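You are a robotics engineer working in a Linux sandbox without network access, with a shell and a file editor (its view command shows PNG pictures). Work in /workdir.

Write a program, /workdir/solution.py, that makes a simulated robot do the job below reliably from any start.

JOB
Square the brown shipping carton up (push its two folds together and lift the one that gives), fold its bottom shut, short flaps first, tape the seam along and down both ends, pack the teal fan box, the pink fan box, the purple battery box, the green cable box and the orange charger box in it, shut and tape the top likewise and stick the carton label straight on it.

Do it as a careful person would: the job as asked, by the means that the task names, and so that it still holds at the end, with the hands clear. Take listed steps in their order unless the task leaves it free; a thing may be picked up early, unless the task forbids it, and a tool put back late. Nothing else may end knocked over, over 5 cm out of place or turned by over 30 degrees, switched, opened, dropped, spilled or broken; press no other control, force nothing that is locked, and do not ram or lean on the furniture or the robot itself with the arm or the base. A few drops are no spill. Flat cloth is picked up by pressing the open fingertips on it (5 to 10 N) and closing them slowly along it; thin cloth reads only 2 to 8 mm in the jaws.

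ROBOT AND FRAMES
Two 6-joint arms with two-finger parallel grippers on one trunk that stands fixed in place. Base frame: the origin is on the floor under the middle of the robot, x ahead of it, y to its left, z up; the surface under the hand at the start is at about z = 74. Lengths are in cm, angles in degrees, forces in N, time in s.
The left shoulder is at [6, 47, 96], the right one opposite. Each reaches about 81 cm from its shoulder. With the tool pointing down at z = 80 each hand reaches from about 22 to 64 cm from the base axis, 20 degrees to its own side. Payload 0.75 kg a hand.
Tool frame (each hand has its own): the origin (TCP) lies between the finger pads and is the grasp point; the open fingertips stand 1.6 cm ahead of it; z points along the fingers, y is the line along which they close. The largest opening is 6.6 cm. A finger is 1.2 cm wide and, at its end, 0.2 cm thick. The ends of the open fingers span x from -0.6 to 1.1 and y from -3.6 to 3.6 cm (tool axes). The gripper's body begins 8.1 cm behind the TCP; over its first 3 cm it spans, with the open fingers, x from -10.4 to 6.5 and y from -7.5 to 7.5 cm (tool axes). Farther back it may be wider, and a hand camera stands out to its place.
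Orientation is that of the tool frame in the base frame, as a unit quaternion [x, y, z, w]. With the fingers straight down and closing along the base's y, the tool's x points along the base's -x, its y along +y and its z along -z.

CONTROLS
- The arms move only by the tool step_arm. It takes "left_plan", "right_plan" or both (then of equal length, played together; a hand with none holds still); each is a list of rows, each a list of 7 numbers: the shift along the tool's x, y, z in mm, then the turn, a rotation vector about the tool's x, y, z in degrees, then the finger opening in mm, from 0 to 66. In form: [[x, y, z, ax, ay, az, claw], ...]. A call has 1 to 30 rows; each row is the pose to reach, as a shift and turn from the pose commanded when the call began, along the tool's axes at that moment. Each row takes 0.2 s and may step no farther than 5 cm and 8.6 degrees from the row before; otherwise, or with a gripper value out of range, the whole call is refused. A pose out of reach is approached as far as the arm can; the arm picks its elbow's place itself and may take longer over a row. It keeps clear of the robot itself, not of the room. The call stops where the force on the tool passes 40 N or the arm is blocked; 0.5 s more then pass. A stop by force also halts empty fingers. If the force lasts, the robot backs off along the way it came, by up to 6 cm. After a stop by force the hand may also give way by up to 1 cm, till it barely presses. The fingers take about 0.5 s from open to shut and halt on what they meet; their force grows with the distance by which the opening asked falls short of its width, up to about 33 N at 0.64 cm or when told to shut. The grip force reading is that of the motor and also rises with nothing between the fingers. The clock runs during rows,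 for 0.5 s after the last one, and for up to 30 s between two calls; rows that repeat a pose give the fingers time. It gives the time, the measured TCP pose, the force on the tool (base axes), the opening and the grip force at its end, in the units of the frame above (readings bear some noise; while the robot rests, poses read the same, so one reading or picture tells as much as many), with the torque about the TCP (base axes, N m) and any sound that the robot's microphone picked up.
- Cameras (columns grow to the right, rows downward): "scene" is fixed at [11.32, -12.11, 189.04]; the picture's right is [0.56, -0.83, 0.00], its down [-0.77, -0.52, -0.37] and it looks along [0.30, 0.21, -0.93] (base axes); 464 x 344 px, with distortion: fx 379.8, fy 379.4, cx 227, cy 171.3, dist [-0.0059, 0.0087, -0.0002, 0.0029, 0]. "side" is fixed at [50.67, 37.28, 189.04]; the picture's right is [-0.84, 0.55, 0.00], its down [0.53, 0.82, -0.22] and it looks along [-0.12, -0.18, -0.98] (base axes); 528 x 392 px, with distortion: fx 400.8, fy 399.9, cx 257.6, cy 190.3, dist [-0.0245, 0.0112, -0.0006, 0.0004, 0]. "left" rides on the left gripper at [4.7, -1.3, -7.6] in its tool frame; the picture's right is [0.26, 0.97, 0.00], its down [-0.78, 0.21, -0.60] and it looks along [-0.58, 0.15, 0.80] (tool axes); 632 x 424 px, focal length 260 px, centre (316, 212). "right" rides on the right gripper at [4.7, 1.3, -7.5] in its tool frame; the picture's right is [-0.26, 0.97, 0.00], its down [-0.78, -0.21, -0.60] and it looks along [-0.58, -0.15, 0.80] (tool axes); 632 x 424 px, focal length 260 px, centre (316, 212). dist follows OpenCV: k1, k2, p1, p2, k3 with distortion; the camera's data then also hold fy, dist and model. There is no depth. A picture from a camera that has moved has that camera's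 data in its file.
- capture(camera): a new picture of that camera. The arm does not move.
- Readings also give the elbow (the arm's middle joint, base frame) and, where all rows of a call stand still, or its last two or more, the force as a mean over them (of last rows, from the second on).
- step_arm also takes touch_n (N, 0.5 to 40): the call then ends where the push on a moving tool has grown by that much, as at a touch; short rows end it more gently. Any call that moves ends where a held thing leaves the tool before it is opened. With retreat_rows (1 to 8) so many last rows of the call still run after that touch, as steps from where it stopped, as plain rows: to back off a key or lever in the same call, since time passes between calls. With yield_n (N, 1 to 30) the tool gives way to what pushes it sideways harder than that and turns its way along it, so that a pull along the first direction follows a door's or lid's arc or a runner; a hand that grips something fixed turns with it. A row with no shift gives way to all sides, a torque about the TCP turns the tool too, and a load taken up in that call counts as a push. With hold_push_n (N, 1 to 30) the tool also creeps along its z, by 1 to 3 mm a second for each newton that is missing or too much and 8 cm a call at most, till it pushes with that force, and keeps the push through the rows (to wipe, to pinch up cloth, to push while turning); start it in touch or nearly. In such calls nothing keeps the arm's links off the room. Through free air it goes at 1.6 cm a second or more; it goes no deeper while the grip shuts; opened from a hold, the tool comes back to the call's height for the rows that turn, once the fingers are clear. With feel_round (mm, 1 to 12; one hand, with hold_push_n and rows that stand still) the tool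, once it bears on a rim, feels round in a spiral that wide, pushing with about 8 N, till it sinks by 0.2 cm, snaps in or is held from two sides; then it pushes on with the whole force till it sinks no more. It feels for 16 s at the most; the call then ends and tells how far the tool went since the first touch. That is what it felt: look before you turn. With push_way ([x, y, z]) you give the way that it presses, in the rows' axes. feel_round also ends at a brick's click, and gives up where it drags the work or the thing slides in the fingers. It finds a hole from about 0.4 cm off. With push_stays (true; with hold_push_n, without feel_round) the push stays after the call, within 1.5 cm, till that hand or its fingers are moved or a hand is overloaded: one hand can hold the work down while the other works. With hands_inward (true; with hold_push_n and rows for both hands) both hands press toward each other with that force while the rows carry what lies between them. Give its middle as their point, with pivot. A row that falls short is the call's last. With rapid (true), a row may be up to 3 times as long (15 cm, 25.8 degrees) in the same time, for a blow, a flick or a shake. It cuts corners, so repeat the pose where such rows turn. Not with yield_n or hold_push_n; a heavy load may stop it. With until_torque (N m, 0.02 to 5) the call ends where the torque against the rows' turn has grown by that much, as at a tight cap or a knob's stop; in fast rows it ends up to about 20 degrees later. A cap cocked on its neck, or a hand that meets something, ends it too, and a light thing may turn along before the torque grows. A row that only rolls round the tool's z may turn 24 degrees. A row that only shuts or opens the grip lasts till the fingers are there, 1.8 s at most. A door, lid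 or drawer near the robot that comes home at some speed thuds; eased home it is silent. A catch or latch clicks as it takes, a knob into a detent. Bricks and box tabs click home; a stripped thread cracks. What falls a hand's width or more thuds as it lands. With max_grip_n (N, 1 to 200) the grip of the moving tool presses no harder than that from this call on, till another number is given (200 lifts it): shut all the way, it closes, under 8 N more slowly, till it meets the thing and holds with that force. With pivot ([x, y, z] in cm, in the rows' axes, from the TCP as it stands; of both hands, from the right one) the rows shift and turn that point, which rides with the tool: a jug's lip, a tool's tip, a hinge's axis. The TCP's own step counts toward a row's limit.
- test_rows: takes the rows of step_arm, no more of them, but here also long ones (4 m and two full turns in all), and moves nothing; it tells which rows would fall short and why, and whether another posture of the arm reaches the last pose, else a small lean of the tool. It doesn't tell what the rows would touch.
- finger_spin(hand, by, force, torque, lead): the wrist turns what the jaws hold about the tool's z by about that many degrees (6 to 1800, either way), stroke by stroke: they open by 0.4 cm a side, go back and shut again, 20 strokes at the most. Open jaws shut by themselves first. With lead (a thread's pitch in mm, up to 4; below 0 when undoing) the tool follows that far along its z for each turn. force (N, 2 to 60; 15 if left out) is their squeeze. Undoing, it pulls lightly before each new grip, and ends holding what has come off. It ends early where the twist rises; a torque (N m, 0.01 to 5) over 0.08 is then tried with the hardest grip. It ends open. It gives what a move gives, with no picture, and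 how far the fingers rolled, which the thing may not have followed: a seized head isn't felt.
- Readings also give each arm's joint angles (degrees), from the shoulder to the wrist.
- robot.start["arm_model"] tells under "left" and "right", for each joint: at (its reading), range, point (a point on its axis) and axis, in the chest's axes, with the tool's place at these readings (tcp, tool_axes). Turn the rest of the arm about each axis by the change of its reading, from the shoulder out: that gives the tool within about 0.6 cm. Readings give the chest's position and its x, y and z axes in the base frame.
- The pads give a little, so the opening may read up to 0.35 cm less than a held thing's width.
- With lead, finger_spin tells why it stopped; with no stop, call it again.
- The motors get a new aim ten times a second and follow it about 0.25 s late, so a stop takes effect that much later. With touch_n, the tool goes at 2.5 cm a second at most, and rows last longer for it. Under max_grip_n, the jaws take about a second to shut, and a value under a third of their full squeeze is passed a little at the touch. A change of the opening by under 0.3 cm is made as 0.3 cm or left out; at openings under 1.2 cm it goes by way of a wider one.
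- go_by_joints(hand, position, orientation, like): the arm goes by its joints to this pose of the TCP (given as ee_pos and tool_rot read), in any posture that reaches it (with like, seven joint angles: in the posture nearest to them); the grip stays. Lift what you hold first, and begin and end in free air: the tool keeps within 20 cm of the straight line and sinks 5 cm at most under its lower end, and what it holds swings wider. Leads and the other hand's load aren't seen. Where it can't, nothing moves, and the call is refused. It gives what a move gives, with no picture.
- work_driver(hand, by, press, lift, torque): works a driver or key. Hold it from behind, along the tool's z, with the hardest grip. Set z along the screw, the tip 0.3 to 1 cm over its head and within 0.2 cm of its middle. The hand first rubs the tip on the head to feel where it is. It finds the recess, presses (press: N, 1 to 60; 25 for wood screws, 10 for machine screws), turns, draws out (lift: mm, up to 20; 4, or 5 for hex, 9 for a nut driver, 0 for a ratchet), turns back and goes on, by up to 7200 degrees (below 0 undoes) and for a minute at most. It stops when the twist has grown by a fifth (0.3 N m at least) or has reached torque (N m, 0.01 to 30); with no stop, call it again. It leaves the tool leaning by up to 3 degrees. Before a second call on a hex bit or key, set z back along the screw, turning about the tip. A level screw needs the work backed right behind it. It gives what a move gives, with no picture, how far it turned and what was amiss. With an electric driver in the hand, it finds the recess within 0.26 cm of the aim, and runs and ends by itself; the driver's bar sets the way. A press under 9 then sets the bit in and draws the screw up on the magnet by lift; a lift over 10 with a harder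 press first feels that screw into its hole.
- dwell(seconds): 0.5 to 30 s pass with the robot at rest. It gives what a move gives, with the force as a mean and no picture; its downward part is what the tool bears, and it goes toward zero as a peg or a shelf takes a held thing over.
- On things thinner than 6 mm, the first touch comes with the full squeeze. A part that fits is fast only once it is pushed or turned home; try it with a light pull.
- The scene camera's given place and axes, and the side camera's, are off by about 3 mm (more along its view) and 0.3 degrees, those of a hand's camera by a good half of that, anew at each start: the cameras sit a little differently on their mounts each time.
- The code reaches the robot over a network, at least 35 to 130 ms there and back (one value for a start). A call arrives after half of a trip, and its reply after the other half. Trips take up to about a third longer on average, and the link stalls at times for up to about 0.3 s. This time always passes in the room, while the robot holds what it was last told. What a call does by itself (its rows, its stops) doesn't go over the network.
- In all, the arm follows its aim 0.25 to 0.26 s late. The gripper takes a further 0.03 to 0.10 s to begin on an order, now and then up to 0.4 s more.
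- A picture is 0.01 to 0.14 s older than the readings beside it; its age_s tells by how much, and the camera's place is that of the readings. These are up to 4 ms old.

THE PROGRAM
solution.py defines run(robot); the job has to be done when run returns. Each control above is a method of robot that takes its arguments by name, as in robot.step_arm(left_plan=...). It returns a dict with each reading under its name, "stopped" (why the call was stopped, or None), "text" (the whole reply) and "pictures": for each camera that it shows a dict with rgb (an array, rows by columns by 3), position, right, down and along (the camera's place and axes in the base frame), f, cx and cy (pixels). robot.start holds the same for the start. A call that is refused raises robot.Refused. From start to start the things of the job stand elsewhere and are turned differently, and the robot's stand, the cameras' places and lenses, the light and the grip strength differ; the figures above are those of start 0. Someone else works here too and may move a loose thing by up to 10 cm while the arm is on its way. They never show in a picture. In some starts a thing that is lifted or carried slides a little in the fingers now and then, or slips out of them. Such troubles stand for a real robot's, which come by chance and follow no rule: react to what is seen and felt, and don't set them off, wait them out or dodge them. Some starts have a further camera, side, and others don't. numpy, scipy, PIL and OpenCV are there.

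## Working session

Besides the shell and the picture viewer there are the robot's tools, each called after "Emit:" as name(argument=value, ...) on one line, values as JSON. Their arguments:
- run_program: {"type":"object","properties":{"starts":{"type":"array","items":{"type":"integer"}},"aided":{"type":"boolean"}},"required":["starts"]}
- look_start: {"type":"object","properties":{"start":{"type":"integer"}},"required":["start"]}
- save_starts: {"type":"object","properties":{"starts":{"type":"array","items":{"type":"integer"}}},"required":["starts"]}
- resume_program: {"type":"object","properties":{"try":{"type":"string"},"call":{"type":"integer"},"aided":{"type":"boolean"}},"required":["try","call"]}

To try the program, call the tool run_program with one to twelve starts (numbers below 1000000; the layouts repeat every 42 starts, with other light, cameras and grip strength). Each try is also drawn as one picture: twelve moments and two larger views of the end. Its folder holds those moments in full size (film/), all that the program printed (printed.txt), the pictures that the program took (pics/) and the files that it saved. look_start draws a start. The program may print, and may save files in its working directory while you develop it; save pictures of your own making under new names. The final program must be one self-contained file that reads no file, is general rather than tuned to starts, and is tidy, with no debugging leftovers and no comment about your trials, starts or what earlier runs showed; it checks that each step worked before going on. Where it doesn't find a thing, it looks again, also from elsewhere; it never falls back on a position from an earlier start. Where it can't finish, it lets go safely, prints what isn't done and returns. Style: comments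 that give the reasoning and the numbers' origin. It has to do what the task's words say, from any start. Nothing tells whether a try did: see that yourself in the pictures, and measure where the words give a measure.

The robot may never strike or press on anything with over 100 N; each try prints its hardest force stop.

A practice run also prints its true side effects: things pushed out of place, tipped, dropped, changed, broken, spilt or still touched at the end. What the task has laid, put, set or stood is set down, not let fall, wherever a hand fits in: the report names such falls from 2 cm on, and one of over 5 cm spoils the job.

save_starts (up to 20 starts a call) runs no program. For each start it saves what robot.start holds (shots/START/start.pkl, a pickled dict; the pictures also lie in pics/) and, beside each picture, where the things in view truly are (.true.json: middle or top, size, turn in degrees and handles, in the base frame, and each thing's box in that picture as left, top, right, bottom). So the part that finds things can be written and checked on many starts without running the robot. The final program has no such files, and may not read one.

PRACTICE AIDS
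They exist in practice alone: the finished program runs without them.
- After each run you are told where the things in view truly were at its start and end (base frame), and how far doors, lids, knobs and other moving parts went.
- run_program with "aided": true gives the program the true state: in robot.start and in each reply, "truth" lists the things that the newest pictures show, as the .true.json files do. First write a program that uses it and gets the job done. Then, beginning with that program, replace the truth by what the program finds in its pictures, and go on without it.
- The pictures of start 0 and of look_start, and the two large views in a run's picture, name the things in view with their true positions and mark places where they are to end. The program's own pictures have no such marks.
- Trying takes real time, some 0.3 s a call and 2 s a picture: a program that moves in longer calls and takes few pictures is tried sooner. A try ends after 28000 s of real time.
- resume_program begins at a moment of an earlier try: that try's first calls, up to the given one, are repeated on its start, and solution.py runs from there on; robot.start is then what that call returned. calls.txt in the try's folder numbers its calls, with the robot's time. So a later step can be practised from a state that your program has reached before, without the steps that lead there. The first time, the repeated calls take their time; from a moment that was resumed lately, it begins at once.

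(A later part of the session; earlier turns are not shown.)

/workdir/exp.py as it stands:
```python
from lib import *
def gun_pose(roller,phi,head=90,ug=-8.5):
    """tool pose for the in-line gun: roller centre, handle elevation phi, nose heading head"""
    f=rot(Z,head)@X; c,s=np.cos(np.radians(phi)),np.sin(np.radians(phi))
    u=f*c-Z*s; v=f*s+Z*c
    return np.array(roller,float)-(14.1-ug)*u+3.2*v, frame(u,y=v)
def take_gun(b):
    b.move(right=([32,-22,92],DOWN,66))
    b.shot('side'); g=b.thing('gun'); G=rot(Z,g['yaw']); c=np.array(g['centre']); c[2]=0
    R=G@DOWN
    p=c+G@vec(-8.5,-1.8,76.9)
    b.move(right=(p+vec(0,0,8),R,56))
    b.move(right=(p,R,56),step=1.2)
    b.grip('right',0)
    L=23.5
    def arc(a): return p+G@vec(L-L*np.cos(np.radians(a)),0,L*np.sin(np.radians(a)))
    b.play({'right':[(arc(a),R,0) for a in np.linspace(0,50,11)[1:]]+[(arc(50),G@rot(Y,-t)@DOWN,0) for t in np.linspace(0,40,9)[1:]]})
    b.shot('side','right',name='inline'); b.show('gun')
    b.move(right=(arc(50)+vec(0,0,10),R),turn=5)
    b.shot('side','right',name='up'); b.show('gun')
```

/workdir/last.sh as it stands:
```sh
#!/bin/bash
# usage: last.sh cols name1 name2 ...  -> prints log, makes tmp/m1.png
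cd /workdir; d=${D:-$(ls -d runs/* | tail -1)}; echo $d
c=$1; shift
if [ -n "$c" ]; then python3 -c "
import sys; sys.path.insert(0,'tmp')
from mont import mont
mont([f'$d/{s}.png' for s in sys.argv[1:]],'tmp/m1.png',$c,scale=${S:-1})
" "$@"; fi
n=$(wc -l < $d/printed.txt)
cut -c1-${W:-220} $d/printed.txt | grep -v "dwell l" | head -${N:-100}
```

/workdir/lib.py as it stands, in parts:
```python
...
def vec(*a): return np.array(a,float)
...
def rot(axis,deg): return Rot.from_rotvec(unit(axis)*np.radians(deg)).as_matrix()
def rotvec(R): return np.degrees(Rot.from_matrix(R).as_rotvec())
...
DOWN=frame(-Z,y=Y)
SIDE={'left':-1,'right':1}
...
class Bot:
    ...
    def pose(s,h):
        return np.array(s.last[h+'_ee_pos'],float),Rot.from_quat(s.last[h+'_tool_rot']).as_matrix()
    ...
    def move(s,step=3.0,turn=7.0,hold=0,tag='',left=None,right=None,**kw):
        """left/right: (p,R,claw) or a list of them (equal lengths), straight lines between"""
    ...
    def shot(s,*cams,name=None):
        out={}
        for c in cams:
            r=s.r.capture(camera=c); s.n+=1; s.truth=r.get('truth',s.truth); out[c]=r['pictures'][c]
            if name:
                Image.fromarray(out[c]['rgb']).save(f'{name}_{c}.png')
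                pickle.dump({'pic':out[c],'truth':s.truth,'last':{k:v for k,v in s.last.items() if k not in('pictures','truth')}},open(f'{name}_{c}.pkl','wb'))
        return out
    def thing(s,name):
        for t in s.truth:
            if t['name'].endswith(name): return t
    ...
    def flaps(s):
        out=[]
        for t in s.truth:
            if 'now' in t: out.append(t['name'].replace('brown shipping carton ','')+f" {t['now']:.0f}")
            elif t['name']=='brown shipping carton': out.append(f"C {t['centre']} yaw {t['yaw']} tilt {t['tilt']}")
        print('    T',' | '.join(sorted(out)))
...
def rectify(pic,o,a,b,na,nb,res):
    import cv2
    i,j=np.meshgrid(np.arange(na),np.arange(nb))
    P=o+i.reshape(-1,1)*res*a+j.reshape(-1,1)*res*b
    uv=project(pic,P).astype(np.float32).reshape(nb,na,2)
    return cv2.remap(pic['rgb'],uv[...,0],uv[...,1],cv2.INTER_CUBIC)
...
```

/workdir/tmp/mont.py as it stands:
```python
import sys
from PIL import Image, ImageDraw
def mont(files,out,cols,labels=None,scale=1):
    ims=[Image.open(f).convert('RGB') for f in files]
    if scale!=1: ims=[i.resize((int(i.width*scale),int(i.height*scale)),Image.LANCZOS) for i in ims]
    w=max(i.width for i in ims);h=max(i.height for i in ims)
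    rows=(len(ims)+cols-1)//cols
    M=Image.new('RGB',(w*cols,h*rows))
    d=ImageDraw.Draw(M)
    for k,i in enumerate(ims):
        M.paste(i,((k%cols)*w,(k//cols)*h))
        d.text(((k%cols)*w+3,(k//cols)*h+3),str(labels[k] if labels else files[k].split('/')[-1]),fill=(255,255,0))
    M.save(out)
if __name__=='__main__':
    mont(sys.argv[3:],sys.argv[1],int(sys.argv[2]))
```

View /workdir/start0/pics/000_side.png

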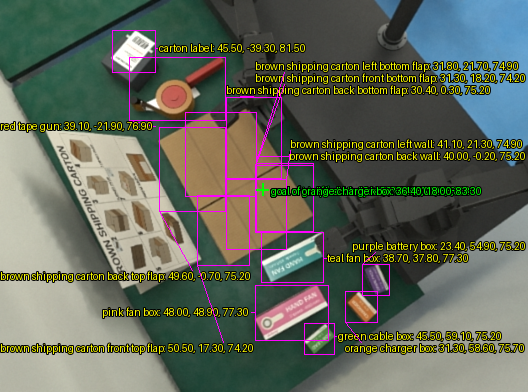

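```bash
cd /workdir; cat tmp/summ.py; python3 tmp/summ.py | head -70
```

```text
import json,glob,pickle,os,sys
for s in range(42):
    if not os.path.exists(f'shots/{s}/start.pkl'): continue
    d=pickle.load(open(f'shots/{s}/start.pkl','rb'))
    th={}
    for f in glob.glob(f'shots/{s}/pics/*.true.json'):
        for t in json.load(open(f))['things']: th[t['name']]=t
    def g(n):
        t=th.get(n)
        if t is None: return '-'
        c=t.get('centre',t.get('top'))
        return f"{c[0]:.0f},{c[1]:.0f},{c[2]:.1f}/{t.get('yaw',0):.0f}"
    print(s,list(d['pictures'].keys())[3:], 'C',g('brown shipping carton'),th.get('brown shipping carton',{}).get('size'),th.get('brown shipping carton inside',{}).get('size'),th.get('brown shipping carton inside',{}).get('top'),'G',g('red tape gun'),'L',g('carton label'),'t',g('teal fan box'),'p',g('pink fan box'),'b',g('purple battery box'),'g',g('green cable box'),'o',g('orange charger box'))
    names=set(th)
    if s==0: n0=names
    if names-n0: print('   extra',names-n0)
0 ['side'] C 41,18,74.2/-93 [25.0, 10.1, 0.4] [23.8, 16.8] [36.4, 18.0, 83.3] G 39,-22,76.9/2 L 46,-39,81.5/-68 t 39,38,77.3/-7 p 48,49,77.3/175 b 23,55,75.2/-101 g 46,59,75.2/5 o 31,59,75.7/-82
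1 ['side'] C 45,10,74.2/-95 [25.0, 10.1, 0.4] [23.8, 16.8] [40.7, 9.9, 83.3] G - L 58,-41,81.5/-90 t 56,36,77.3/0 p 60,51,77.3/-125 b 41,30,75.2/27 g 46,56,75.2/-7 o 36,45,75.7/172
   extra {'brown shipping carton right wall', 'brown shipping carton right bottom flap'}
2 ['side'] C 39,14,74.2/-90 [25.0, 10.1, 0.4] [23.8, 16.8] [34.5, 14.0, 83.3] G - L 50,-39,81.5/-90 t 48,34,77.3/0 p 48,43,77.3/2 b 31,32,75.2/0 g 31,39,75.2/-3 o 43,52,75.7/-175
   extra {'brown shipping carton right wall'}
3 ['side'] C 39,14,74.2/-90 [25.0, 10.1, 0.4] [23.8, 16.8] [34.5, 14.0, 83.3] G - L 50,-39,81.5/-90 t 59,22,77.3/-95 p 53,42,77.3/150 b 41,30,75.2/-6 g 34,44,75.2/-178 o 30,54,75.7/30
   extra {'brown shipping carton right bottom flap', 'brown shipping carton left top flap'}
4 ['side'] C 34,14,74.2/-90 [25.0, 10.1, 0.4] [23.8, 16.8] [29.5, 14.0, 83.3] G - L 44,-39,81.5/-90 t 43,34,77.3/0 p 49,49,77.3/158 b 32,55,75.2/-158 g 23,36,75.2/164 o 23,45,75.7/-108
   extra {'brown shipping carton right wall', 'brown shipping carton left top flap'}
5 ['side'] C 39,14,74.2/-90 [25.0, 10.1, 0.4] [23.8, 16.8] [34.5, 14.0, 83.3] G - L 50,-39,81.5/-90 t 56,42,77.3/-13 p 33,44,77.3/2 b 52,31,75.2/22 g 28,54,75.2/99 o 45,54,75.7/-165
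   extra {'brown shipping carton right wall', 'brown shipping carton right bottom flap'}
6 ['side'] C - None [23.8, 16.8] [22.9, 17.2, 83.3] G - L 41,-39,81.5/-80 t 47,40,77.3/23 p 47,54,77.3/-178 b 26,37,75.2/5 g 31,44,75.2/-12 o 32,53,75.7/23
   extra {'brown shipping carton right wall', 'brown shipping carton right bottom flap'}
7 ['side'] C 41,12,74.2/-86 [25.0, 10.1, 0.4] [23.8, 16.8] [37.0, 12.1, 83.3] G - L 51,-40,81.5/-101 t 52,32,77.3/-166 p 56,48,77.3/38 b 26,32,75.2/-29 g 27,45,75.2/77 o 38,52,75.7/-105
   extra {'brown shipping carton right bottom flap', 'brown shipping carton left top flap'}
8 ['side'] C 39,14,74.2/-90 [25.0, 10.1, 0.4] [23.8, 16.8] [34.5, 14.0, 83.3] G - L 50,-39,81.5/-90 t 49,31,77.3/173 p 56,47,77.3/16 b 39,48,75.2/-7 g 31,39,75.2/-3 o 30,54,75.7/-93
   extra {'brown shipping carton right wall', 'brown shipping carton right bottom flap'}
9 ['side'] C 42,10,74.2/-113 [25.0, 10.1, 0.4] [23.8, 16.8] [37.4, 12.0, 83.3] G - L 50,-41,81.5/-77 t 50,35,77.3/0 p 44,44,77.3/7 b 27,49,75.2/-102 g 32,30,75.2/-36 o 50,54,75.7/-92
   extra {'brown shipping carton right top flap', 'brown shipping carton right wall', 'brown shipping carton right bottom flap'}
10 ['side'] C 42,15,74.2/-102 [25.0, 10.1, 0.4] [23.8, 16.8] [37.7, 16.2, 83.3] G - L 62,-30,81.5/-93 t 60,32,77.3/-179 p 55,42,77.3/11 b 25,44,75.2/-85 g 33,41,75.2/-138 o 46,54,75.7/175
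   extra {'brown shipping carton right top flap', 'brown shipping carton right wall', 'brown shipping carton right bottom flap'}
11 ['side'] C 42,15,74.2/-101 [25.0, 10.1, 0.4] [23.8, 16.8] [37.5, 16.1, 83.3] G 45,-24,76.9/1 L 61,-38,81.5/-88 t 60,38,77.3/-23 p 41,41,77.3/59 b 27,34,75.2/20 g 27,53,75.2/-20 o 28,43,75.7/32
   extra {'label feeder', 'wide plug', 'brown shipping carton left top flap'}
12 ['side'] C 39,14,74.2/-90 [25.0, 10.1, 0.4] [23.8, 16.8] [34.5, 14.0, 83.3] G - L 50,-39,81.5/-90 t 51,34,77.3/-24 p 46,51,77.3/161 b 59,23,75.2/-177 g 31,39,75.2/-3 o 28,50,75.7/-27
   extra {'brown shipping carton right wall', 'brown shipping carton right bottom flap'}
13 ['side'] C 32,21,74.2/-85 [25.0, 10.1, 0.4] [23.8, 16.8] [27.3, 21.0, 83.3] G - L 60,-35,81.5/-96 t 54,36,77.3/176 p 52,51,77.3/-108 b 25,47,75.2/79 g 36,39,75.2/-166 o 33,48,75.7/-128
   extra {'brown shipping carton right top flap', 'brown shipping carton right wall', 'brown shipping carton right bottom flap'}
14 ['side'] C 35,16,74.2/-83 [25.0, 10.1, 0.4] [23.8, 16.8] [30.9, 15.6, 83.3] G - L 39,-36,81.5/-89 t 49,40,77.3/12 p 54,56,77.3/62 b 29,43,75.2/102 g 40,55,75.2/36 o 30,53,75.7/106
   extra {'brown shipping carton right bottom flap'}
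15 ['side'] C 37,12,74.2/-90 [25.0, 10.1, 0.4] [23.8, 16.8] [32.6, 12.2, 83.3] G 48,-26,76.9/-3 L 38,-41,81.5/-121 t 46,32,77.3/5 p 48,45,77.3/152 b 29,30,75.2/150 g 27,41,75.2/146 o 30,53,75.7/-117
   extra {'label feeder', 'wide plug', 'brown shipping carton left top flap'}
16 ['side'] C 37,16,74.2/-95 [25.0, 10.1, 0.4] [23.8, 16.8] [32.2, 16.3, 83.3] G - L 62,-27,81.5/-96 t 59,23,77.3/-85 p 51,51,77.3/-155 b 44,33,75.2/-1 g 35,45,75.2/-179 o 35,34,75.7/159
   extra {'brown shipping carton right wall', 'brown shipping carton right bottom flap'}
17 ['side'] C 36,12,74.2/-94 [25.0, 10.1, 0.4] [23.8, 16.8] [31.7, 12.4, 83.3] G - L 59,-40,81.5/-97 t 49,32,77.3/-179 p 52,48,77.3/-61 b 28,32,75.2/135 g 26,43,75.2/-89 o 37,48,75.7/-45
   extra {'brown shipping carton right bottom flap'}
18 ['side'] C 31,12,74.2/-86 [25.0, 10.1, 0.4] [23.8, 16.8] [27.0, 11.6, 83.3] G - L 61,-36,81.5/-89 t 46,34,77.3/7 p 47,43,77.3/2 b 38,52,75.2/69 g 25,31,75.2/73 o 28,48,75.7/-68
   extra {'brown shipping carton right wall', 'brown shipping carton right bottom flap'}
19 ['side'] C 32,13,74.2/-71 [25.0, 10.1, 0.4] [23.8, 16.8] [27.3, 11.2, 83.3] G - L 44,-44,81.5/-123 t 46,34,77.3/-8 p 49,44,77.3/-180 b 26,31,75.2/2 g 37,54,75.2/174 o 30,42,75.7/69
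   extra {'brown shipping carton right bottom flap'}
20 ['side'] C - None [23.8, 16.8] [40.1, 14.6, 83.3] G - L 48,-43,81.5/-79 t 46,33,77.3/5 p 55,44,77.3/12 b 30,35,75.2/-31 g 38,49,75.2/84 o 25,48,75.7/-69
   extra {'brown shipping carton right top flap', 'brown shipping carton right bottom flap'}
21 ['side'] C 39,19,74.2/-90 [25.0, 10.1, 0.4] [23.8, 16.8] [34.5, 19.0, 83.3] G - L 50,-34,81.5/-90 t 48,38,77.3/0 p 52,56,77.3/-19 b 31,35,75.2/14 g 25,45,75.2/-104 o 31,59,75.7/-15
   extra {'brown shipping carton right top flap', 'brown shipping carton right bottom flap'}
22 ['side'] C 39,14,74.2/-90 [25.0, 10.1, 0.4] [23.8, 16.8] [34.5, 14.0, 83.3] G - L 50,-39,81.5/-90 t 59,33,77.3/5 p 48,48,77.3/-51 b 29,53,75.2/-166 g 26,36,75.2/62 o 32,46,75.7/1
   extra {'brown shipping carton right wall', 'brown shipping carton right bottom flap'}
23 ['side'] C 43,12,74.2/-91 [25.0, 10.1, 0.4] [23.8, 16.8] [38.1, 12.2, 83.3] G - L 61,-26,81.5/-85 t 50,54,77.3/-167 p 62,39,77.3/9 b 35,33,75.2/146 g 58,27,75.2/139 o 29,50,75.7/5
   extra {'brown shipping carton right top flap', 'brown shipping carton right bottom flap'}
24 ['side'] C 39,14,74.2/-90 [25.0, 10.1, 0.4] [23.8, 16.8] [34.5, 14.0, 83.3] G - L 50,-39,81.5/-90 t 49,36,77.3/-32 p 49,52,77.3/173 b 31,32,75.2/0 g 31,39,75.2/-3 o 33,53,75.7/-156
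   extra {'brown shipping carton left top flap'}
25 ['side'] C 38,13,74.2/-84 [25.0, 10.1, 0.4] [23.8, 16.8] [33.9, 12.4, 83.3] G - L 59,-42,81.5/-113 t 54,32,77.3/171 p 53,43,77.3/1 b 36,54,75.2/169 g 37,43,75.2/-31 o 58,52,75.7/-20
   extra {'brown shipping carton left top flap'}
26 ['side'] C 43,12,74.2/-96 [25.0, 10.1, 0.4] [23.8, 16.8] [38.9, 12.6, 83.3] G 39,-26,76.9/-2 L 46,-42,81.5/-83 t 48,35,77.3/6 p 48,46,77.3/-170 b 32,32,75.2/-147 g 33,41,75.2/5 o 27,47,75.7/-3
27 ['side'] C 30,17,74.2/-84 [25.0, 10.1, 0.4] [23.8, 16.8] [25.9, 16.7, 83.3] G - L 42,-39,81.5/-105 t 45,38,77.3/-170 p 57,54,77.3/41 b 27,36,75.2/138 g 30,46,75.2/-101 o 39,56,75.7/172
   extra {'brown shipping carton right wall', 'brown shipping carton right bottom flap'}
28 ['side'] C 38,16,74.2/-68 [25.0, 10.1, 0.4] [23.8, 16.8] [33.4, 14.2, 83.3] G - L 40,-41,81.5/-55 t 57,26,77.3/-88 p 41,53,77.3/-87 b 31,59,75.2/-110 g 52,56,75.2/-64 o 39,39,75.7/169
   extra {'brown shipping carton right bottom flap'}
29 ['side'] C 40,21,74.2/-85 [25.0, 10.1, 0.4] [23.8, 16.8] [36.1, 20.6, 83.4] G 46,-16,76.9/10 L 48,-32,81.5/-102 t 52,43,77.3/-9 p 54,57,77.3/-38 b 39,41,75.2/86 g 30,47,75.2/-16 o 35,57,75.7/72
   extra {'brown shipping carton right wall', 'brown shipping carton right bottom flap'}
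30 ['side'] C - None [23.8, 16.8] [49.0, 24.2, 83.3] G 52,-16,76.9/-8 L 50,-30,81.5/-121 t 62,45,77.3/3 p 63,60,77.3/-155 b 44,42,75.2/-4 g 46,49,75.2/-11 o 38,57,75.7/72
   extra {'brown shipping carton right wall', 'brown shipping carton right bottom flap'}
31 ['side'] C 41,12,74.2/-98 [25.0, 10.1, 0.4] [23.8, 16.8] [36.3, 13.1, 83.3] G - L 50,-43,81.5/-101 t 58,33,77.3/-4 p 54,43,77.3/4 b 38,36,75.2/160 g 61,52,75.2/-172 o 39,54,75.7/56
   extra {'brown shipping carton left top flap'}
32 ['side'] C 41,13,74.2/-88 [25.0, 10.1, 0.4] [23.8, 16.8] [36.6, 12.4, 83.3] G - L 44,-45,81.5/-72 t 52,34,77.3/-10 p 61,47,77.3/176 b 37,29,75.2/3 g 33,36,75.2/7 o 42,50,75.7/-71
   extra {'brown shipping carton right wall', 'brown shipping carton right bottom flap'}
33 ['side'] C 41,10,74.2/-92 [25.0, 10.1, 0.4] [23.8, 16.8] [36.4, 9.9, 83.3] G - L 61,-34,81.5/-74 t 49,32,77.3/-2 p 52,44,77.3/-15 b 31,30,75.2/-28 g 28,56,75.2/-166 o 32,45,75.7/-123
   extra {'brown shipping carton right wall', 'brown shipping carton right bottom flap', 'brown shipping carton left top flap'}
34 ['side'] C 39,14,74.2/-90 [25.0, 10.1, 0.4] [23.8, 16.8] [34.5, 14.0, 83.3] G - L 50,-39,81.5/-90 t 48,34,77.3/0 p 43,49,77.3/94 b 31,32,75.2/0 g 26,44,75.2/-119 o 27,54,75.7/-107
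   extra {'brown shipping carton right wall', 'brown shipping carton right bottom flap'}
35 ['side'] C 34,14,74.2/-90 [25.0, 10.1, 0.4] [23.8, 16.8] [29.5, 14.0, 83.3] G - L 44,-39,81.5/-90 t 43,34,77.3/0 p 53,42,77.3/4 b 45,52,75.2/-91 g 54,24,75.2/107 o 25,50,75.7/-13
   extra {'brown shipping carton left top flap'}
```

```bash
cd /workdir; ls runs/011_start0; N=1 ./last.sh 2 a_left a_right hand0_left hand2_left
```

```text
a_left.pkl
a_left.png
a_right.pkl
a_right.png
a_side.pkl
a_side.png
b_side.pkl
b_side.png
c_side.pkl
c_side.png
calls.txt
film
film.png
hand0_left.pkl
hand0_left.png
hand1_left.pkl
hand1_left.png
hand2_left.pkl
hand2_left.png
pics
printed.txt
rel_side.pkl
rel_side.png
solution.py
sq_left.pkl
sq_left.png
sq_right.pkl
sq_right.png
sq_scene.pkl
sq_scene.png
t10_side.pkl
t10_side.png
t20_side.pkl
t20_side.png
t35_side.pkl
t35_side.png
t50_side.pkl
t50_side.png
t70_side.pkl
t70_side.png
t90_side.pkl
t90_side.png
runs/011_start0
#1 t=4.3  l p [34.94 19.64 99.54] err [-0.12  0.21 -0.17] [0.4 0.4 0.3] F [-2.5  0.   0.1] M [0.12, 0.0, 0.09] op 6.6 0.1 q [  16.    4.  129.   89.   68. -146.] 
```

View /workdir/tmp/m1.png

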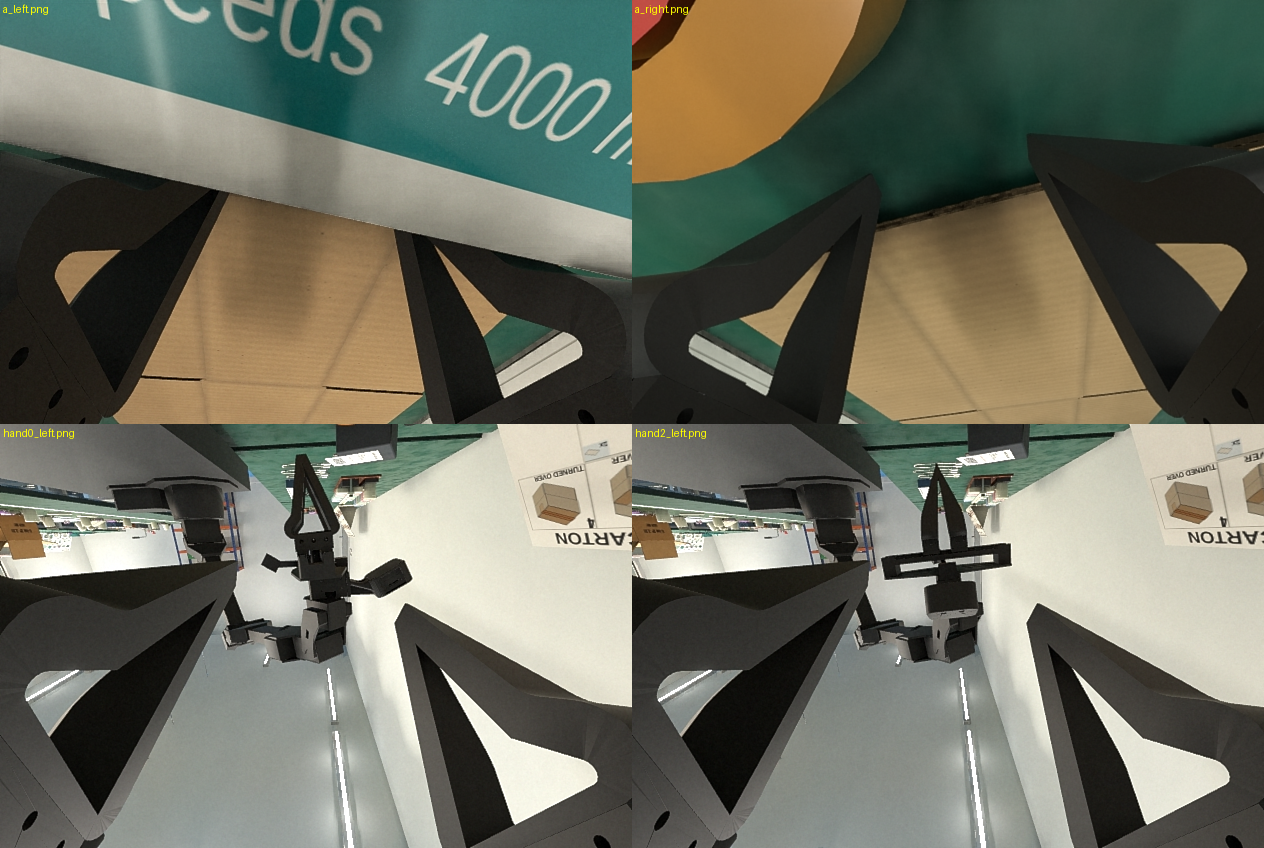

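```bash
cd /workdir; python3 - <<'E'
s=open('lib.py').read()
s=s.replace("""f" {t['now']:.0f}")""","""f" {t['now']:.1f}")""").replace("t['name'].replace('brown shipping carton ','')+","''.join(w[0] for w in t['name'].replace('brown shipping carton ','').split())+")
open('lib.py','w').write(s)
E
cat > solution.py <<'E'
import sys
sys.path.insert(0,'/workdir')
from exp import *
def run(robot):
    b=Bot(robot)
    b.move(right=([35,-18,92],DOWN,0),left=([35,33,95],DOWN,0))
    b.shot('scene','side'); 
    c={'centre':[35.4,16.1,74.2],'yaw':-83}
    for t in robot.start['truth']+b.truth:
        if t['name']=='brown shipping carton': c=t
    print(c)
    C=rot(Z,c['yaw']+90); o=vec(*c['centre'][:2],74)
    def P(x,y,z): return o+C@vec(x,y,z)
    def hand(h,y,z,tilt):
        s=SIDE[h]
        R=C@rot(X,s*tilt)@DOWN
        return P(0,y,z)-1.8*R[:,2],R,0
    T=20
    b.move(right=hand('right',-32,8,T),left=hand('left',14.3,8,T))
    b.move(right=hand('right',-32,0,T),left=hand('left',14.3,0,T),step=1.5)
    b.shot('side','left','right',name='a'); b.flaps()
    want={'right':hand('right',-30.7,0.0,T),'left':hand('left',12.7,0.0,T)}
    b.move(**want,step=0.4)
    # servo everything but the push direction
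    ey=C@Y
    for k in range(14):
        g={}
        if k>=3: want['right']=hand('right',-30.7,min(3,(k-2)*1.0),T)
        for h in SIDE:
            p,R=b.pose(h); pc,Rc=b.cmd[h]
            e=want[h][0]-p; e-=ey*(e@ey)
            if h=='left' and k>0: e[2]=min(e[2],0)*0.5
            g[h]=(pc+0.8*e+ey*SIDE[h]*0.5,rot(rotvec(want[h][1]@R.T)+1e-6,0.8*np.linalg.norm(rotvec(want[h][1]@R.T)))@Rc,0)
        b.move(**g,step=0.6,hold=1)
        b.shot('side'); b.flaps()
        w=b.thing('left wall') or b.thing('right wall')
        if b.last['stopped'] or (w and w['now']>12): break
    b.shot('side','scene','left','right',name='sq')
E
```

```text
(no output)
```

Emit:
run_program(starts=[14], aided=true)

```text
start 14: the program ran to its end; ended at 17 s after 27 calls; force stops 1, the hardest at 40 N; side effects: set carton is still touched; set carton right is still touched; picture: runs/012_start14/film.png
truly, at the start (base frame, cm): brown shipping carton middle [35.3, 16.2, 74.2], turned -83.0 degrees; teal fan box middle [49.3, 39.8, 77.3], turned 12.0 degrees; brown shipping carton inside top [30.9, 15.6, 83.3], turned -83.0 degrees; pink fan box middle [53.5, 55.6, 77.3], turned 62.0 degrees; purple battery box middle [29.0, 42.8, 75.2], turned 102.0 degrees; green cable box middle [40.5, 54.9, 75.2], turned 36.0 degrees; orange charger box middle [30.3, 53.4, 75.7], turned 106.0 degrees; carton label middle [38.8, -35.6, 81.5], turned -89.0 degrees; brown shipping carton back bottom flap middle [28.1, -2.9, 75.2], turned to 0.0 degrees (shut 90.0, open 0.0); brown shipping carton right bottom flap middle [28.9, -6.3, 74.5], turned to -0.0 degrees (shut 90.0, open 0.0); brown shipping carton back wall middle [37.6, -1.6, 75.2], turned to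 178.0 degrees (shut 90.0, open 0.0); brown shipping carton front bottom flap middle [25.8, 15.0, 74.2], turned to 0.0 degrees (shut 90.0, open 0.0); brown shipping carton back top flap middle [47.2, -0.4, 75.2], turned to 0.0 degrees (shut 90.0, open 0.0); brown shipping carton left bottom flap middle [25.7, 18.5, 74.9], turned to 0.0 degrees (shut 90.0, open 0.0); brown shipping carton left wall middle [34.9, 19.7, 74.9], turned to 2.0 degrees (shut 90.0, open 0.0); brown shipping carton front top flap middle [44.9, 17.4, 74.2], turned to 0.0 degrees (shut 90.0, open 0.0)
truly, at the end (base frame, cm): brown shipping carton middle [36.0, 15.8, 75.1], turned -83.0 degrees; teal fan box middle [49.3, 39.8, 77.3], turned 12.0 degrees; brown shipping carton inside top [31.5, 15.9, 84.3], turned -83.0 degrees; pink fan box middle [53.5, 55.6, 77.3], turned 62.0 degrees; purple battery box middle [29.0, 42.8, 75.2], turned 102.0 degrees; green cable box middle [40.5, 54.9, 75.2], turned 36.0 degrees; orange charger box middle [30.3, 53.4, 75.7], turned 106.0 degrees; carton label middle [38.8, -35.6, 81.5], turned -89.0 degrees; red tape gun middle [45.7, -19.1, 76.9], turned -2.0 degrees; brown shipping carton left wall middle [35.5, 19.3, 75.5], turned to 2.0 degrees (shut 90.0, open 0.0); brown shipping carton right wall middle [38.7, -5.5, 77.0], turned to 2.0 degrees (shut 90.0, open 0.0); brown shipping carton left bottom flap middle [26.3, 18.1, 75.6], turned to 0.0 degrees (shut 90.0, open 0.0); brown shipping carton back wall middle [38.3, -1.9, 77.4], turned to 178.0 degrees (shut 90.0, open 0.0); brown shipping carton left top flap middle [44.7, 20.5, 75.5], turned to 0.0 degrees (shut 90.0, open 0.0); brown shipping carton right bottom flap middle [29.6, -6.7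, 77.0], turned to -0.0 degrees (shut 90.0, open 0.0); brown shipping carton front bottom flap middle [26.4, 14.5, 75.1], turned to 0.0 degrees (shut 90.0, open 0.0)
truly, parts that move: brown shipping carton back bottom flap turns from 90 (shut) to 0 (open) degrees: 0 at the start, 0 to 0 on the way, 0 at the end; brown shipping carton right bottom flap turns from 90 (shut) to 0 (open) degrees: -0 at the start, -0 to -0 on the way, -0 at the end; brown shipping carton back wall turns from 90 (shut) to 0 (open) degrees: 178 at the start, 178 to 178 on the way, 178 at the end; brown shipping carton front bottom flap turns from 90 (shut) to 0 (open) degrees: 0 at the start, 0 to 0 on the way, 0 at the end; brown shipping carton back top flap turns from 90 (shut) to 0 (open) degrees: 0 at the start, 0 to 0 on the way, 0 at the end; brown shipping carton left bottom flap turns from 90 (shut) to 0 (open) degrees: 0 at the start, 0 to 0 on the way, 0 at the end; brown shipping carton left wall turns from 90 (shut) to 0 (open) degrees: 2 at the start, 2 to 2 on the way, 2 at the end; brown shipping carton front top flap turns from 90 (shut) to 0 (open) degrees: 0 at the start, 0 to 0 on the way, 0 at the end
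, 16.2, 74.2] yaw -82.0 tilt 0 | bw 178.0 | fbf 0.0 | lbf 0.0 | ltf 0.0 | lw 2.0 | rbf -0.0 | rw 2.0
#14 t=10.5  l p [33.94 29.31 75.71] err [0.19 1.4  0.13] [0.8 0.4 1.4] F [-6.5 13.3 10.7] M [0.08, 0.24, -0.19] op 0.0 25.5 q [ 22.  22. 134.  50.  22. -16.] 
#14 t=10.5  r p [ 39.58 -14.63  75.65] err [ 0.91 -1.2   0.2 ] [ 0.1 -0.3 -1.2] F [-3.  -9.3  3.8] M [0.0, -0.08, -0.04] op 0.0 26.0 q [ 37.  36. 101.  29.  36.   7.] 
    T C [35.6, 16.1, 74.2] yaw -82.0 tilt 0 | bw 178.0 | fbf 0.0 | lbf 0.0 | ltf 0.0 | lw 2.0 | rbf -0.0 | rw 2.0
#16 t=11.8  l p [34.1  29.18 75.68] err [0.49 1.79 0.11] [ 0.5 -0.2  1.8] F [-8.9 17.9 17. ] M [0.19, 0.13, -0.15] op 0.0 25.8 q [ 22.  22. 134.  52.  22. -19.] 
#16 t=11.8  r p [ 39.35 -14.82  75.63] err [ 1.14 -1.84 -0.65] [-0.6  0.3 -1.4] F [ 0.6 -9.3 -1.6] M [-0.01, -0.17, 0.01] op 0.0 25.4 q [ 37.  36. 101.  29.  37.   8.] 
    T C [35.7, 15.9, 74.2] yaw -83.0 tilt 0 | bw 178.0 | fbf 0.0 | lbf 0.0 | ltf 0.0 | lw 2.0 | rbf -0.0 | rw 2.0
#18 t=13.2  l p [34.15 29.1  75.69] err [0.79 2.24 0.12] [ 0.8 -0.4  2.5] F [-8.8 20.5 17.5] M [0.17, 0.19, -0.14] op 0.0 25.3 q [ 22.  22. 133.  51.  22. -17.] 
#18 t=13.2  r p [ 39.44 -14.83  76.67] err [ 1.48 -2.33 -1.26] [-1.4  0.7 -2.1] F [ 4.6 -9.5 -4.3] M [0.03, -0.16, 0.02] op 0.0 25.2 q [ 37.  35. 101.  28.  38.   9.] 
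    T C [35.7, 15.9, 74.5] yaw -83.0 tilt 1 | bw 178.0 | fbf 0.0 | lbf 0.0 | ltf 0.0 | lw 2.0 | rbf -0.0 | rw 2.0
#20 t=14.6  l p [34.22 29.02 75.66] err [1.14 2.7  0.09] [ 0.9 -0.3  2.7] F [-9.4 25.3 16.7] M [0.22, -0.08, -0.1] op 0.0 25.9 q [ 22.  22. 133.  50.  23. -16.] 
#20 t=14.6  r p [ 39.6  -14.81  78.18] err [ 1.96 -2.77 -1.37] [-1.3  0.6 -2.2] F [  6.3 -11.   -3.8] M [-0.13, -0.13, 0.03] op 0.0 26.3 q [ 36.  33. 101.  28.  39.   9.] 
    T C [35.8, 15.8, 74.9] yaw -83.0 tilt 3 | bw 178.0 | fbf 0.0 | lbf 0.0 | ltf 0.0 | lw 2.0 | rbf -0.0 | rw 2.0
#22 t=16.2  l p [34.22 29.   75.67] err [1.47 3.22 0.1 ] [ 1.3 -0.1  3.1] F [-1.  -1.   4.6] M [0.0, -0.15, 0.09] op 0.0 25.2 q [ 22.  22. 133.  49.  23. -15.] STOP
#22 t=16.2  r p [ 39.74 -14.84  78.75] err [ 2.55 -3.25 -1.21] [-1.3  0.3 -3.1] F [ 0.2 -0.5  0.5] M [-0.08, 0.14, 0.07] op 0.0 25.4 q [ 36.  32. 102.  28.  39.  10.] STOP
    {'stopped in row 3 (left hand)': 'the force on the tool passed its limit at 40 N (the readings are from after the stop); the commanded pose is now the measured one'}
    T C [35.8, 15.8, 75.1] yaw -82.0 tilt 4 | bw 178.0 | fbf 0.0 | lbf 0.0 | ltf 0.0 | lw 2.0 | rbf -0.0 | rw 2.0
```

```bash
cd /workdir; cat tmp/mont.py; python3 - <<'E'
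import sys,pickle
sys.path.insert(0,'.'); sys.path.insert(0,'tmp')
from lib import *
import cv2
ims=[]
for s in (13,6,21,27,14,2):
    d=pickle.load(open(f'shots/{s}/start.pkl','rb'))
    pics=[d['pictures'][c] for c in ('scene','side')]
    pic=max(pics,key=lambda p:-p['along'][2])
    im=rectify(pic,vec(75,70,74.5),-Y,-X,480,260,0.25)
    cv2.putText(im,str(s),(5,20),0,0.7,(255,255,0),2)
    ims.append(im)
Image.fromarray(np.vstack([np.hstack(ims[i:i+2]) for i in (0,2,4)])).save('tmp/m1.png')
E
```

```text
import sys
from PIL import Image, ImageDraw
def mont(files,out,cols,labels=None,scale=1):
    ims=[Image.open(f).convert('RGB') for f in files]
    if scale!=1: ims=[i.resize((int(i.width*scale),int(i.height*scale)),Image.LANCZOS) for i in ims]
    w=max(i.width for i in ims);h=max(i.height for i in ims)
    rows=(len(ims)+cols-1)//cols
    M=Image.new('RGB',(w*cols,h*rows))
    d=ImageDraw.Draw(M)
    for k,i in enumerate(ims):
        M.paste(i,((k%cols)*w,(k//cols)*h))
        d.text(((k%cols)*w+3,(k//cols)*h+3),str(labels[k] if labels else files[k].split('/')[-1]),fill=(255,255,0))
    M.save(out)
if __name__=='__main__':
    mont(sys.argv[3:],sys.argv[1],int(sys.argv[2]))
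```

View /workdir/tmp/m1.png

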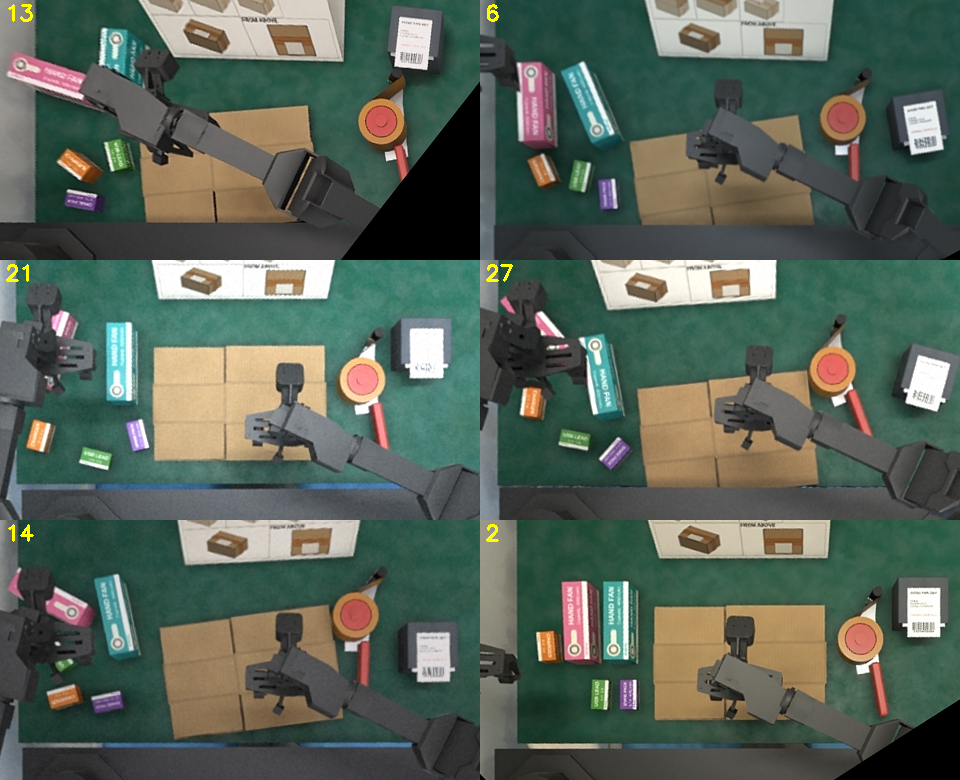

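```bash
cd /workdir; cat >> lib.py <<'E'
def servo(b,want,free=None,n=3,gain=0.9,push=None,**kw):
    """bring the measured pose to want (hand -> (p,R,claw)); free: hand -> axis left alone"""
    for k in range(n):
        g={}
        for h in want:
            p,R=b.pose(h); pc,Rc=b.cmd[h]
            e=want[h][0]-p
            if free and h in free:
                for a in np.atleast_2d(free[h]): e=e-a*(e@a)
            if push and h in push: e=e+push[h]/gain
            g[h]=(pc+gain*e,Rot.from_rotvec(np.radians(gain*rotvec(want[h][1]@R.T))).as_matrix()@Rc,want[h][2] if len(want[h])>2 else None)
        b.move(**g,step=kw.pop('step',0.6) if 0 else kw.get('step',0.6),**{k:v for k,v in kw.items() if k!='step'})
        if b.last['stopped']: break
E
cat > solution.py <<'E'
import sys
sys.path.insert(0,'/workdir')
from exp import *
def run(robot):
    b=Bot(robot)
    c={'centre':[31.8,21.4,74.2],'yaw':-85}
    for t in robot.start['truth']:
        if t['name']=='brown shipping carton': c=t
    print(c)
    C=rot(Z,c['yaw']+90); o=vec(*c['centre'][:2],74)
    def P(x,y,z): return o+C@vec(x,y,z)
    def hand(h,y,z,tilt,x=0):
        s=SIDE[h]
        R=C@rot(X,s*tilt)@DOWN
        return P(x,y,z)-1.8*R[:,2],R,0
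    T=32
    b.move(right=([32,-14,95],DOWN,0),left=([32,36,100],DOWN,0))
    b.move(right=hand('right',-32.2,6,T),left=hand('left',13.8,6,T))
    b.move(right=hand('right',-32.2,-1.2,T),left=hand('left',13.8,-1.2,T),step=1.0,hold=2)
    z0={h:b.pose(h)[0][2]-hand(h,0,0,T)[0][2] for h in SIDE}
    print('table',z0)
    b.shot('side','left','right',name='a'); b.flaps()
    H={'left':0.35,'right':0.95}
    want={'right':hand('right',-31.6,z0['right']+H['right'],T),'left':hand('left',13.4,z0['left']+H['left'],T)}
    b.move(**want); servo(b,want,n=4)
    print('want',want['left'][0],want['right'][0])
    ey=C@Y
    want={'right':hand('right',-30.3,z0['right']+H['right'],T),'left':hand('left',12.3,z0['left']+H['left'],T)}
    servo(b,want,n=1,step=0.3)
    b.shot('side','left','right',name='b'); b.flaps()
    for k in range(14):
        if k>=2: want['right']=hand('right',-30.3,z0['right']+H['right']+min(2,(k-1)*0.7),T)
        servo(b,want,n=1,free={h:ey for h in SIDE},push={h:ey*SIDE[h]*0.5 for h in SIDE},hold=1)
        b.shot('side'); b.flaps()
        w=b.thing('left wall') or b.thing('right wall')
        if b.last['stopped'] or (w and w['now']>12): break
    b.shot('side','scene','left','right',name='sq')
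E
```

```text
(no output)
```

Emit:
run_program(starts=[13], aided=true)

```text
start 13: the program ran to its end; ended at 29 s after 47 calls; force stops 1, the hardest at 46 N; side effects: set carton left is still touched; picture: runs/013_start13/film.png
truly, at the start (base frame, cm): brown shipping carton middle [31.7, 21.4, 74.2], turned -85.0 degrees; teal fan box middle [54.3, 35.9, 77.3], turned 176.0 degrees; brown shipping carton inside top [27.3, 21.0, 83.3], turned -85.0 degrees; pink fan box middle [52.5, 50.7, 77.3], turned -108.0 degrees; purple battery box middle [24.6, 47.3, 75.2], turned 79.0 degrees; green cable box middle [35.6, 38.8, 75.2], turned -166.0 degrees; orange charger box middle [32.9, 48.0, 75.7], turned -128.0 degrees; carton label middle [59.6, -34.6, 81.5], turned -96.0 degrees; brown shipping carton back wall middle [33.1, 3.4, 75.2], turned to 178.0 degrees (shut 90.0, open 0.0); brown shipping carton back bottom flap middle [23.5, 2.7, 75.2], turned to 0.0 degrees (shut 90.0, open 0.0); brown shipping carton right wall middle [33.4, -0.1, 74.5], turned to 2.0 degrees (shut 90.0, open 0.0); brown shipping carton right bottom flap middle [24.2, -0.8, 74.5], turned to -0.0 degrees (shut 90.0, open 0.0); brown shipping carton back top flap middle [42.7, 4.2, 75.2], turned to 0.0 degrees (shut 90.0, open 0.0); brown shipping carton right top flap middle [42.6, 0.7, 74.5], turned to -0.0 degrees (shut 90.0, open 0.0); brown shipping carton front bottom flap middle [22.1, 20.6, 74.2], turned to 0.0 degrees (shut 90.0, open 0.0); brown shipping carton left wall middle [31.4, 24.9, 74.9], turned to 2.0 degrees (shut 90.0, open 0.0)
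truly, at the end (base frame, cm): brown shipping carton middle [32.2, 15.7, 74.2], turned -85.0 degrees; teal fan box middle [54.3, 35.9, 77.3], turned 176.0 degrees; brown shipping carton inside top [27.8, 15.3, 83.3], turned -85.0 degrees; pink fan box middle [52.5, 50.7, 77.3], turned -108.0 degrees; purple battery box middle [24.6, 47.3, 75.2], turned 79.0 degrees; green cable box middle [35.6, 38.8, 75.2], turned -167.0 degrees; orange charger box middle [32.9, 48.0, 75.7], turned -128.0 degrees; carton label middle [59.6, -34.6, 81.5], turned -96.0 degrees; brown shipping carton back wall middle [33.9, -2.2, 75.2], turned to 178.0 degrees (shut 90.0, open 0.0); brown shipping carton right wall middle [34.2, -5.7, 74.5], turned to 2.0 degrees (shut 90.0, open 0.0); brown shipping carton back top flap middle [43.5, -1.3, 75.2], turned to 0.0 degrees (shut 90.0, open 0.0); brown shipping carton left wall middle [31.9, 19.2, 74.9], turned to 2.0 degrees (shut 90.0, open 0.0); brown shipping carton right top flap middle [43.4, -4.8, 74.5], turned to -0.0 degrees (shut 90.0, open 0.0); brown shipping carton back bottom flap middle [24.3, -3.1, 75.2], turned to 0.0 degrees (shut 90.0, open 0.0); brown shipping carton right bottom flap middle [25.0, -6.5, 74.5], turned to -0.0 degrees (shut 90.0, open 0.0); brown shipping carton left top flap middle [41.1, 20.1, 74.9], turned to 0.0 degrees (shut 90.0, open 0.0)
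truly, parts that move: brown shipping carton back wall turns from 90 (shut) to 0 (open) degrees: 178 at the start, 178 to 178 on the way, 178 at the end; brown shipping carton back bottom flap turns from 90 (shut) to 0 (open) degrees: 0 at the start, 0 to 0 on the way, 0 at the end; brown shipping carton right wall turns from 90 (shut) to 0 (open) degrees: 2 at the start, 2 to 2 on the way, 2 at the end; brown shipping carton right bottom flap turns from 90 (shut) to 0 (open) degrees: -0 at the start, -0 to -0 on the way, -0 at the end; brown shipping carton back top flap turns from 90 (shut) to 0 (open) degrees: 0 at the start, 0 to 0 on the way, 0 at the end; brown shipping carton right top flap turns from 90 (shut) to 0 (open) degrees: -0 at the start, -0 to -0 on the way, -0 at the end; brown shipping carton front bottom flap turns from 90 (shut) to 0 (open) degrees: 0 at the start, 0 to 0 on the way, 0 at the end; brown shipping carton left wall turns from 90 (shut) to 0 (open) degrees: 2 at the start, 2 to 2 on the way, 2 at the end
.16] err [ 0.15 -0.11  0.74] [ 0.3 -0.7 -0. ] F [-2.5 -2.9  1.1] M [0.03, -0.08, -0.13] op 0.0 25.6 q [ 47.  35. 102.  51.  30.  -1.] 
    T C [32.1, 18.1, 74.2] yaw -85.0 tilt 0 | bbf 0.0 | btf 0.0 | bw 178.0 | ltf 0.0 | lw 2.0 | rbf -0.0 | rtf -0.0 | rw 2.0
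#34 t=24.3  l p [31.09 30.11 76.2 ] err [0.14 0.51 0.06] [0.1 0.3 1.1] F [-2.3  5.8  9.7] M [-0.09, 0.07, -0.08] op 0.0 0.2 q [ 15.  21. 142.  82.  30. -57.] 
#34 t=24.3  r p [33.98 -4.87 77.87] err [ 0.11 -0.07  0.64] [ 0.2 -0.8  0.1] F [-3.5 -3.2  1.7] M [0.01, -0.12, -0.11] op 0.0 24.5 q [ 48.  36. 101.  51.  30.   0.] 
    T C [32.1, 17.7, 74.2] yaw -85.0 tilt 0 | bbf 0.0 | btf 0.0 | bw 178.0 | ltf 0.0 | lw 2.0 | rbf -0.0 | rtf -0.0 | rw 2.0
#36 t=25.3  l p [31.11 29.74 76.18] err [0.25 0.65 0.08] [0.  0.2 1.3] F [-3.   5.7 12.2] M [-0.04, 0.11, -0.08] op 0.0 0.6 q [ 16.  21. 142.  83.  30. -58.] 
#36 t=25.3  r p [33.94 -4.48 77.94] err [ 0.09 -0.18  0.64] [ 0.4 -0.5  0.4] F [-3.1 -2.6  1.2] M [0.01, -0.15, -0.05] op 0.0 25.4 q [ 48.  36. 100.  51.  31.   1.] 
    T C [32.1, 17.2, 74.2] yaw -85.0 tilt 0 | bbf 0.0 | btf 0.0 | bw 178.0 | ltf 0.0 | lw 2.0 | rbf -0.0 | rtf -0.0 | rw 2.0
#38 t=26.3  l p [31.04 29.14 76.17] err [0.26 0.56 0.1 ] [-0.1 -0.2  1.2] F [-1.6  5.6  9.7] M [-0.1, 0.08, -0.11] op 0.0 0.3 q [ 17.  21. 142.  84.  30. -58.] 
#38 t=26.3  r p [33.76 -4.03 77.96] err [-0.06 -0.23  0.65] [ 0.1 -0.2  0.5] F [-1.8 -2.7  1.1] M [0.0, 0.13, 0.06] op 0.0 25.0 q [ 48.  36. 100.  50.  31.   3.] 
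    T C [32.1, 16.7, 74.2] yaw -85.0 tilt 0 | bbf 0.0 | btf 0.0 | bw 178.0 | ltf 0.0 | lw 2.0 | rbf -0.0 | rtf -0.0 | rw 2.0
#40 t=27.3  l p [30.97 28.66 76.18] err [0.17 0.58 0.13] [-0.2 -0.1  1.3] F [-3.7  5.3 10.4] M [-0.04, 0.06, -0.07] op 0.0 0.4 q [ 18.  21. 142.  84.  30. -56.] 
#40 t=27.3  r p [33.95 -3.49 78.06] err [ 0.02 -0.2   0.76] [ 0.  -0.3  0.6] F [-1.  -3.1  3.2] M [0.01, 0.11, 0.07] op 0.0 25.1 q [49. 37. 99. 49. 30.  4.] 
    T C [32.1, 16.2, 74.2] yaw -85.0 tilt 0 | bbf 0.0 | btf 0.0 | bw 178.0 | ltf 0.0 | lw 2.0 | rbf -0.0 | rtf -0.0 | rw 2.0
#42 t=28.4  l p [31.05 28.23 76.12] err [0.12 0.64 0.1 ] [-0.1  0.1  1.1] F [-3.9  6.7 13.8] M [-0.12, 0.14, -0.12] op 0.03 0.4 q [ 19.  22. 141.  83.  29. -55.] 
#42 t=28.4  r p [33.8  -2.96 78.  ] err [-0.02 -0.17  0.8 ] [ 0.1 -0.3  0.5] F [-2.3 -3.5  1.6] M [0.05, 0.09, 0.03] op 0.0 25.1 q [49. 37. 98. 49. 30.  5.] 
    T C [32.2, 15.7, 74.2] yaw -85.0 tilt 0 | bbf 0.0 | btf 0.0 | bw 178.0 | ltf 0.0 | lw 2.0 | rbf -0.0 | rtf -0.0 | rw 2.0
```

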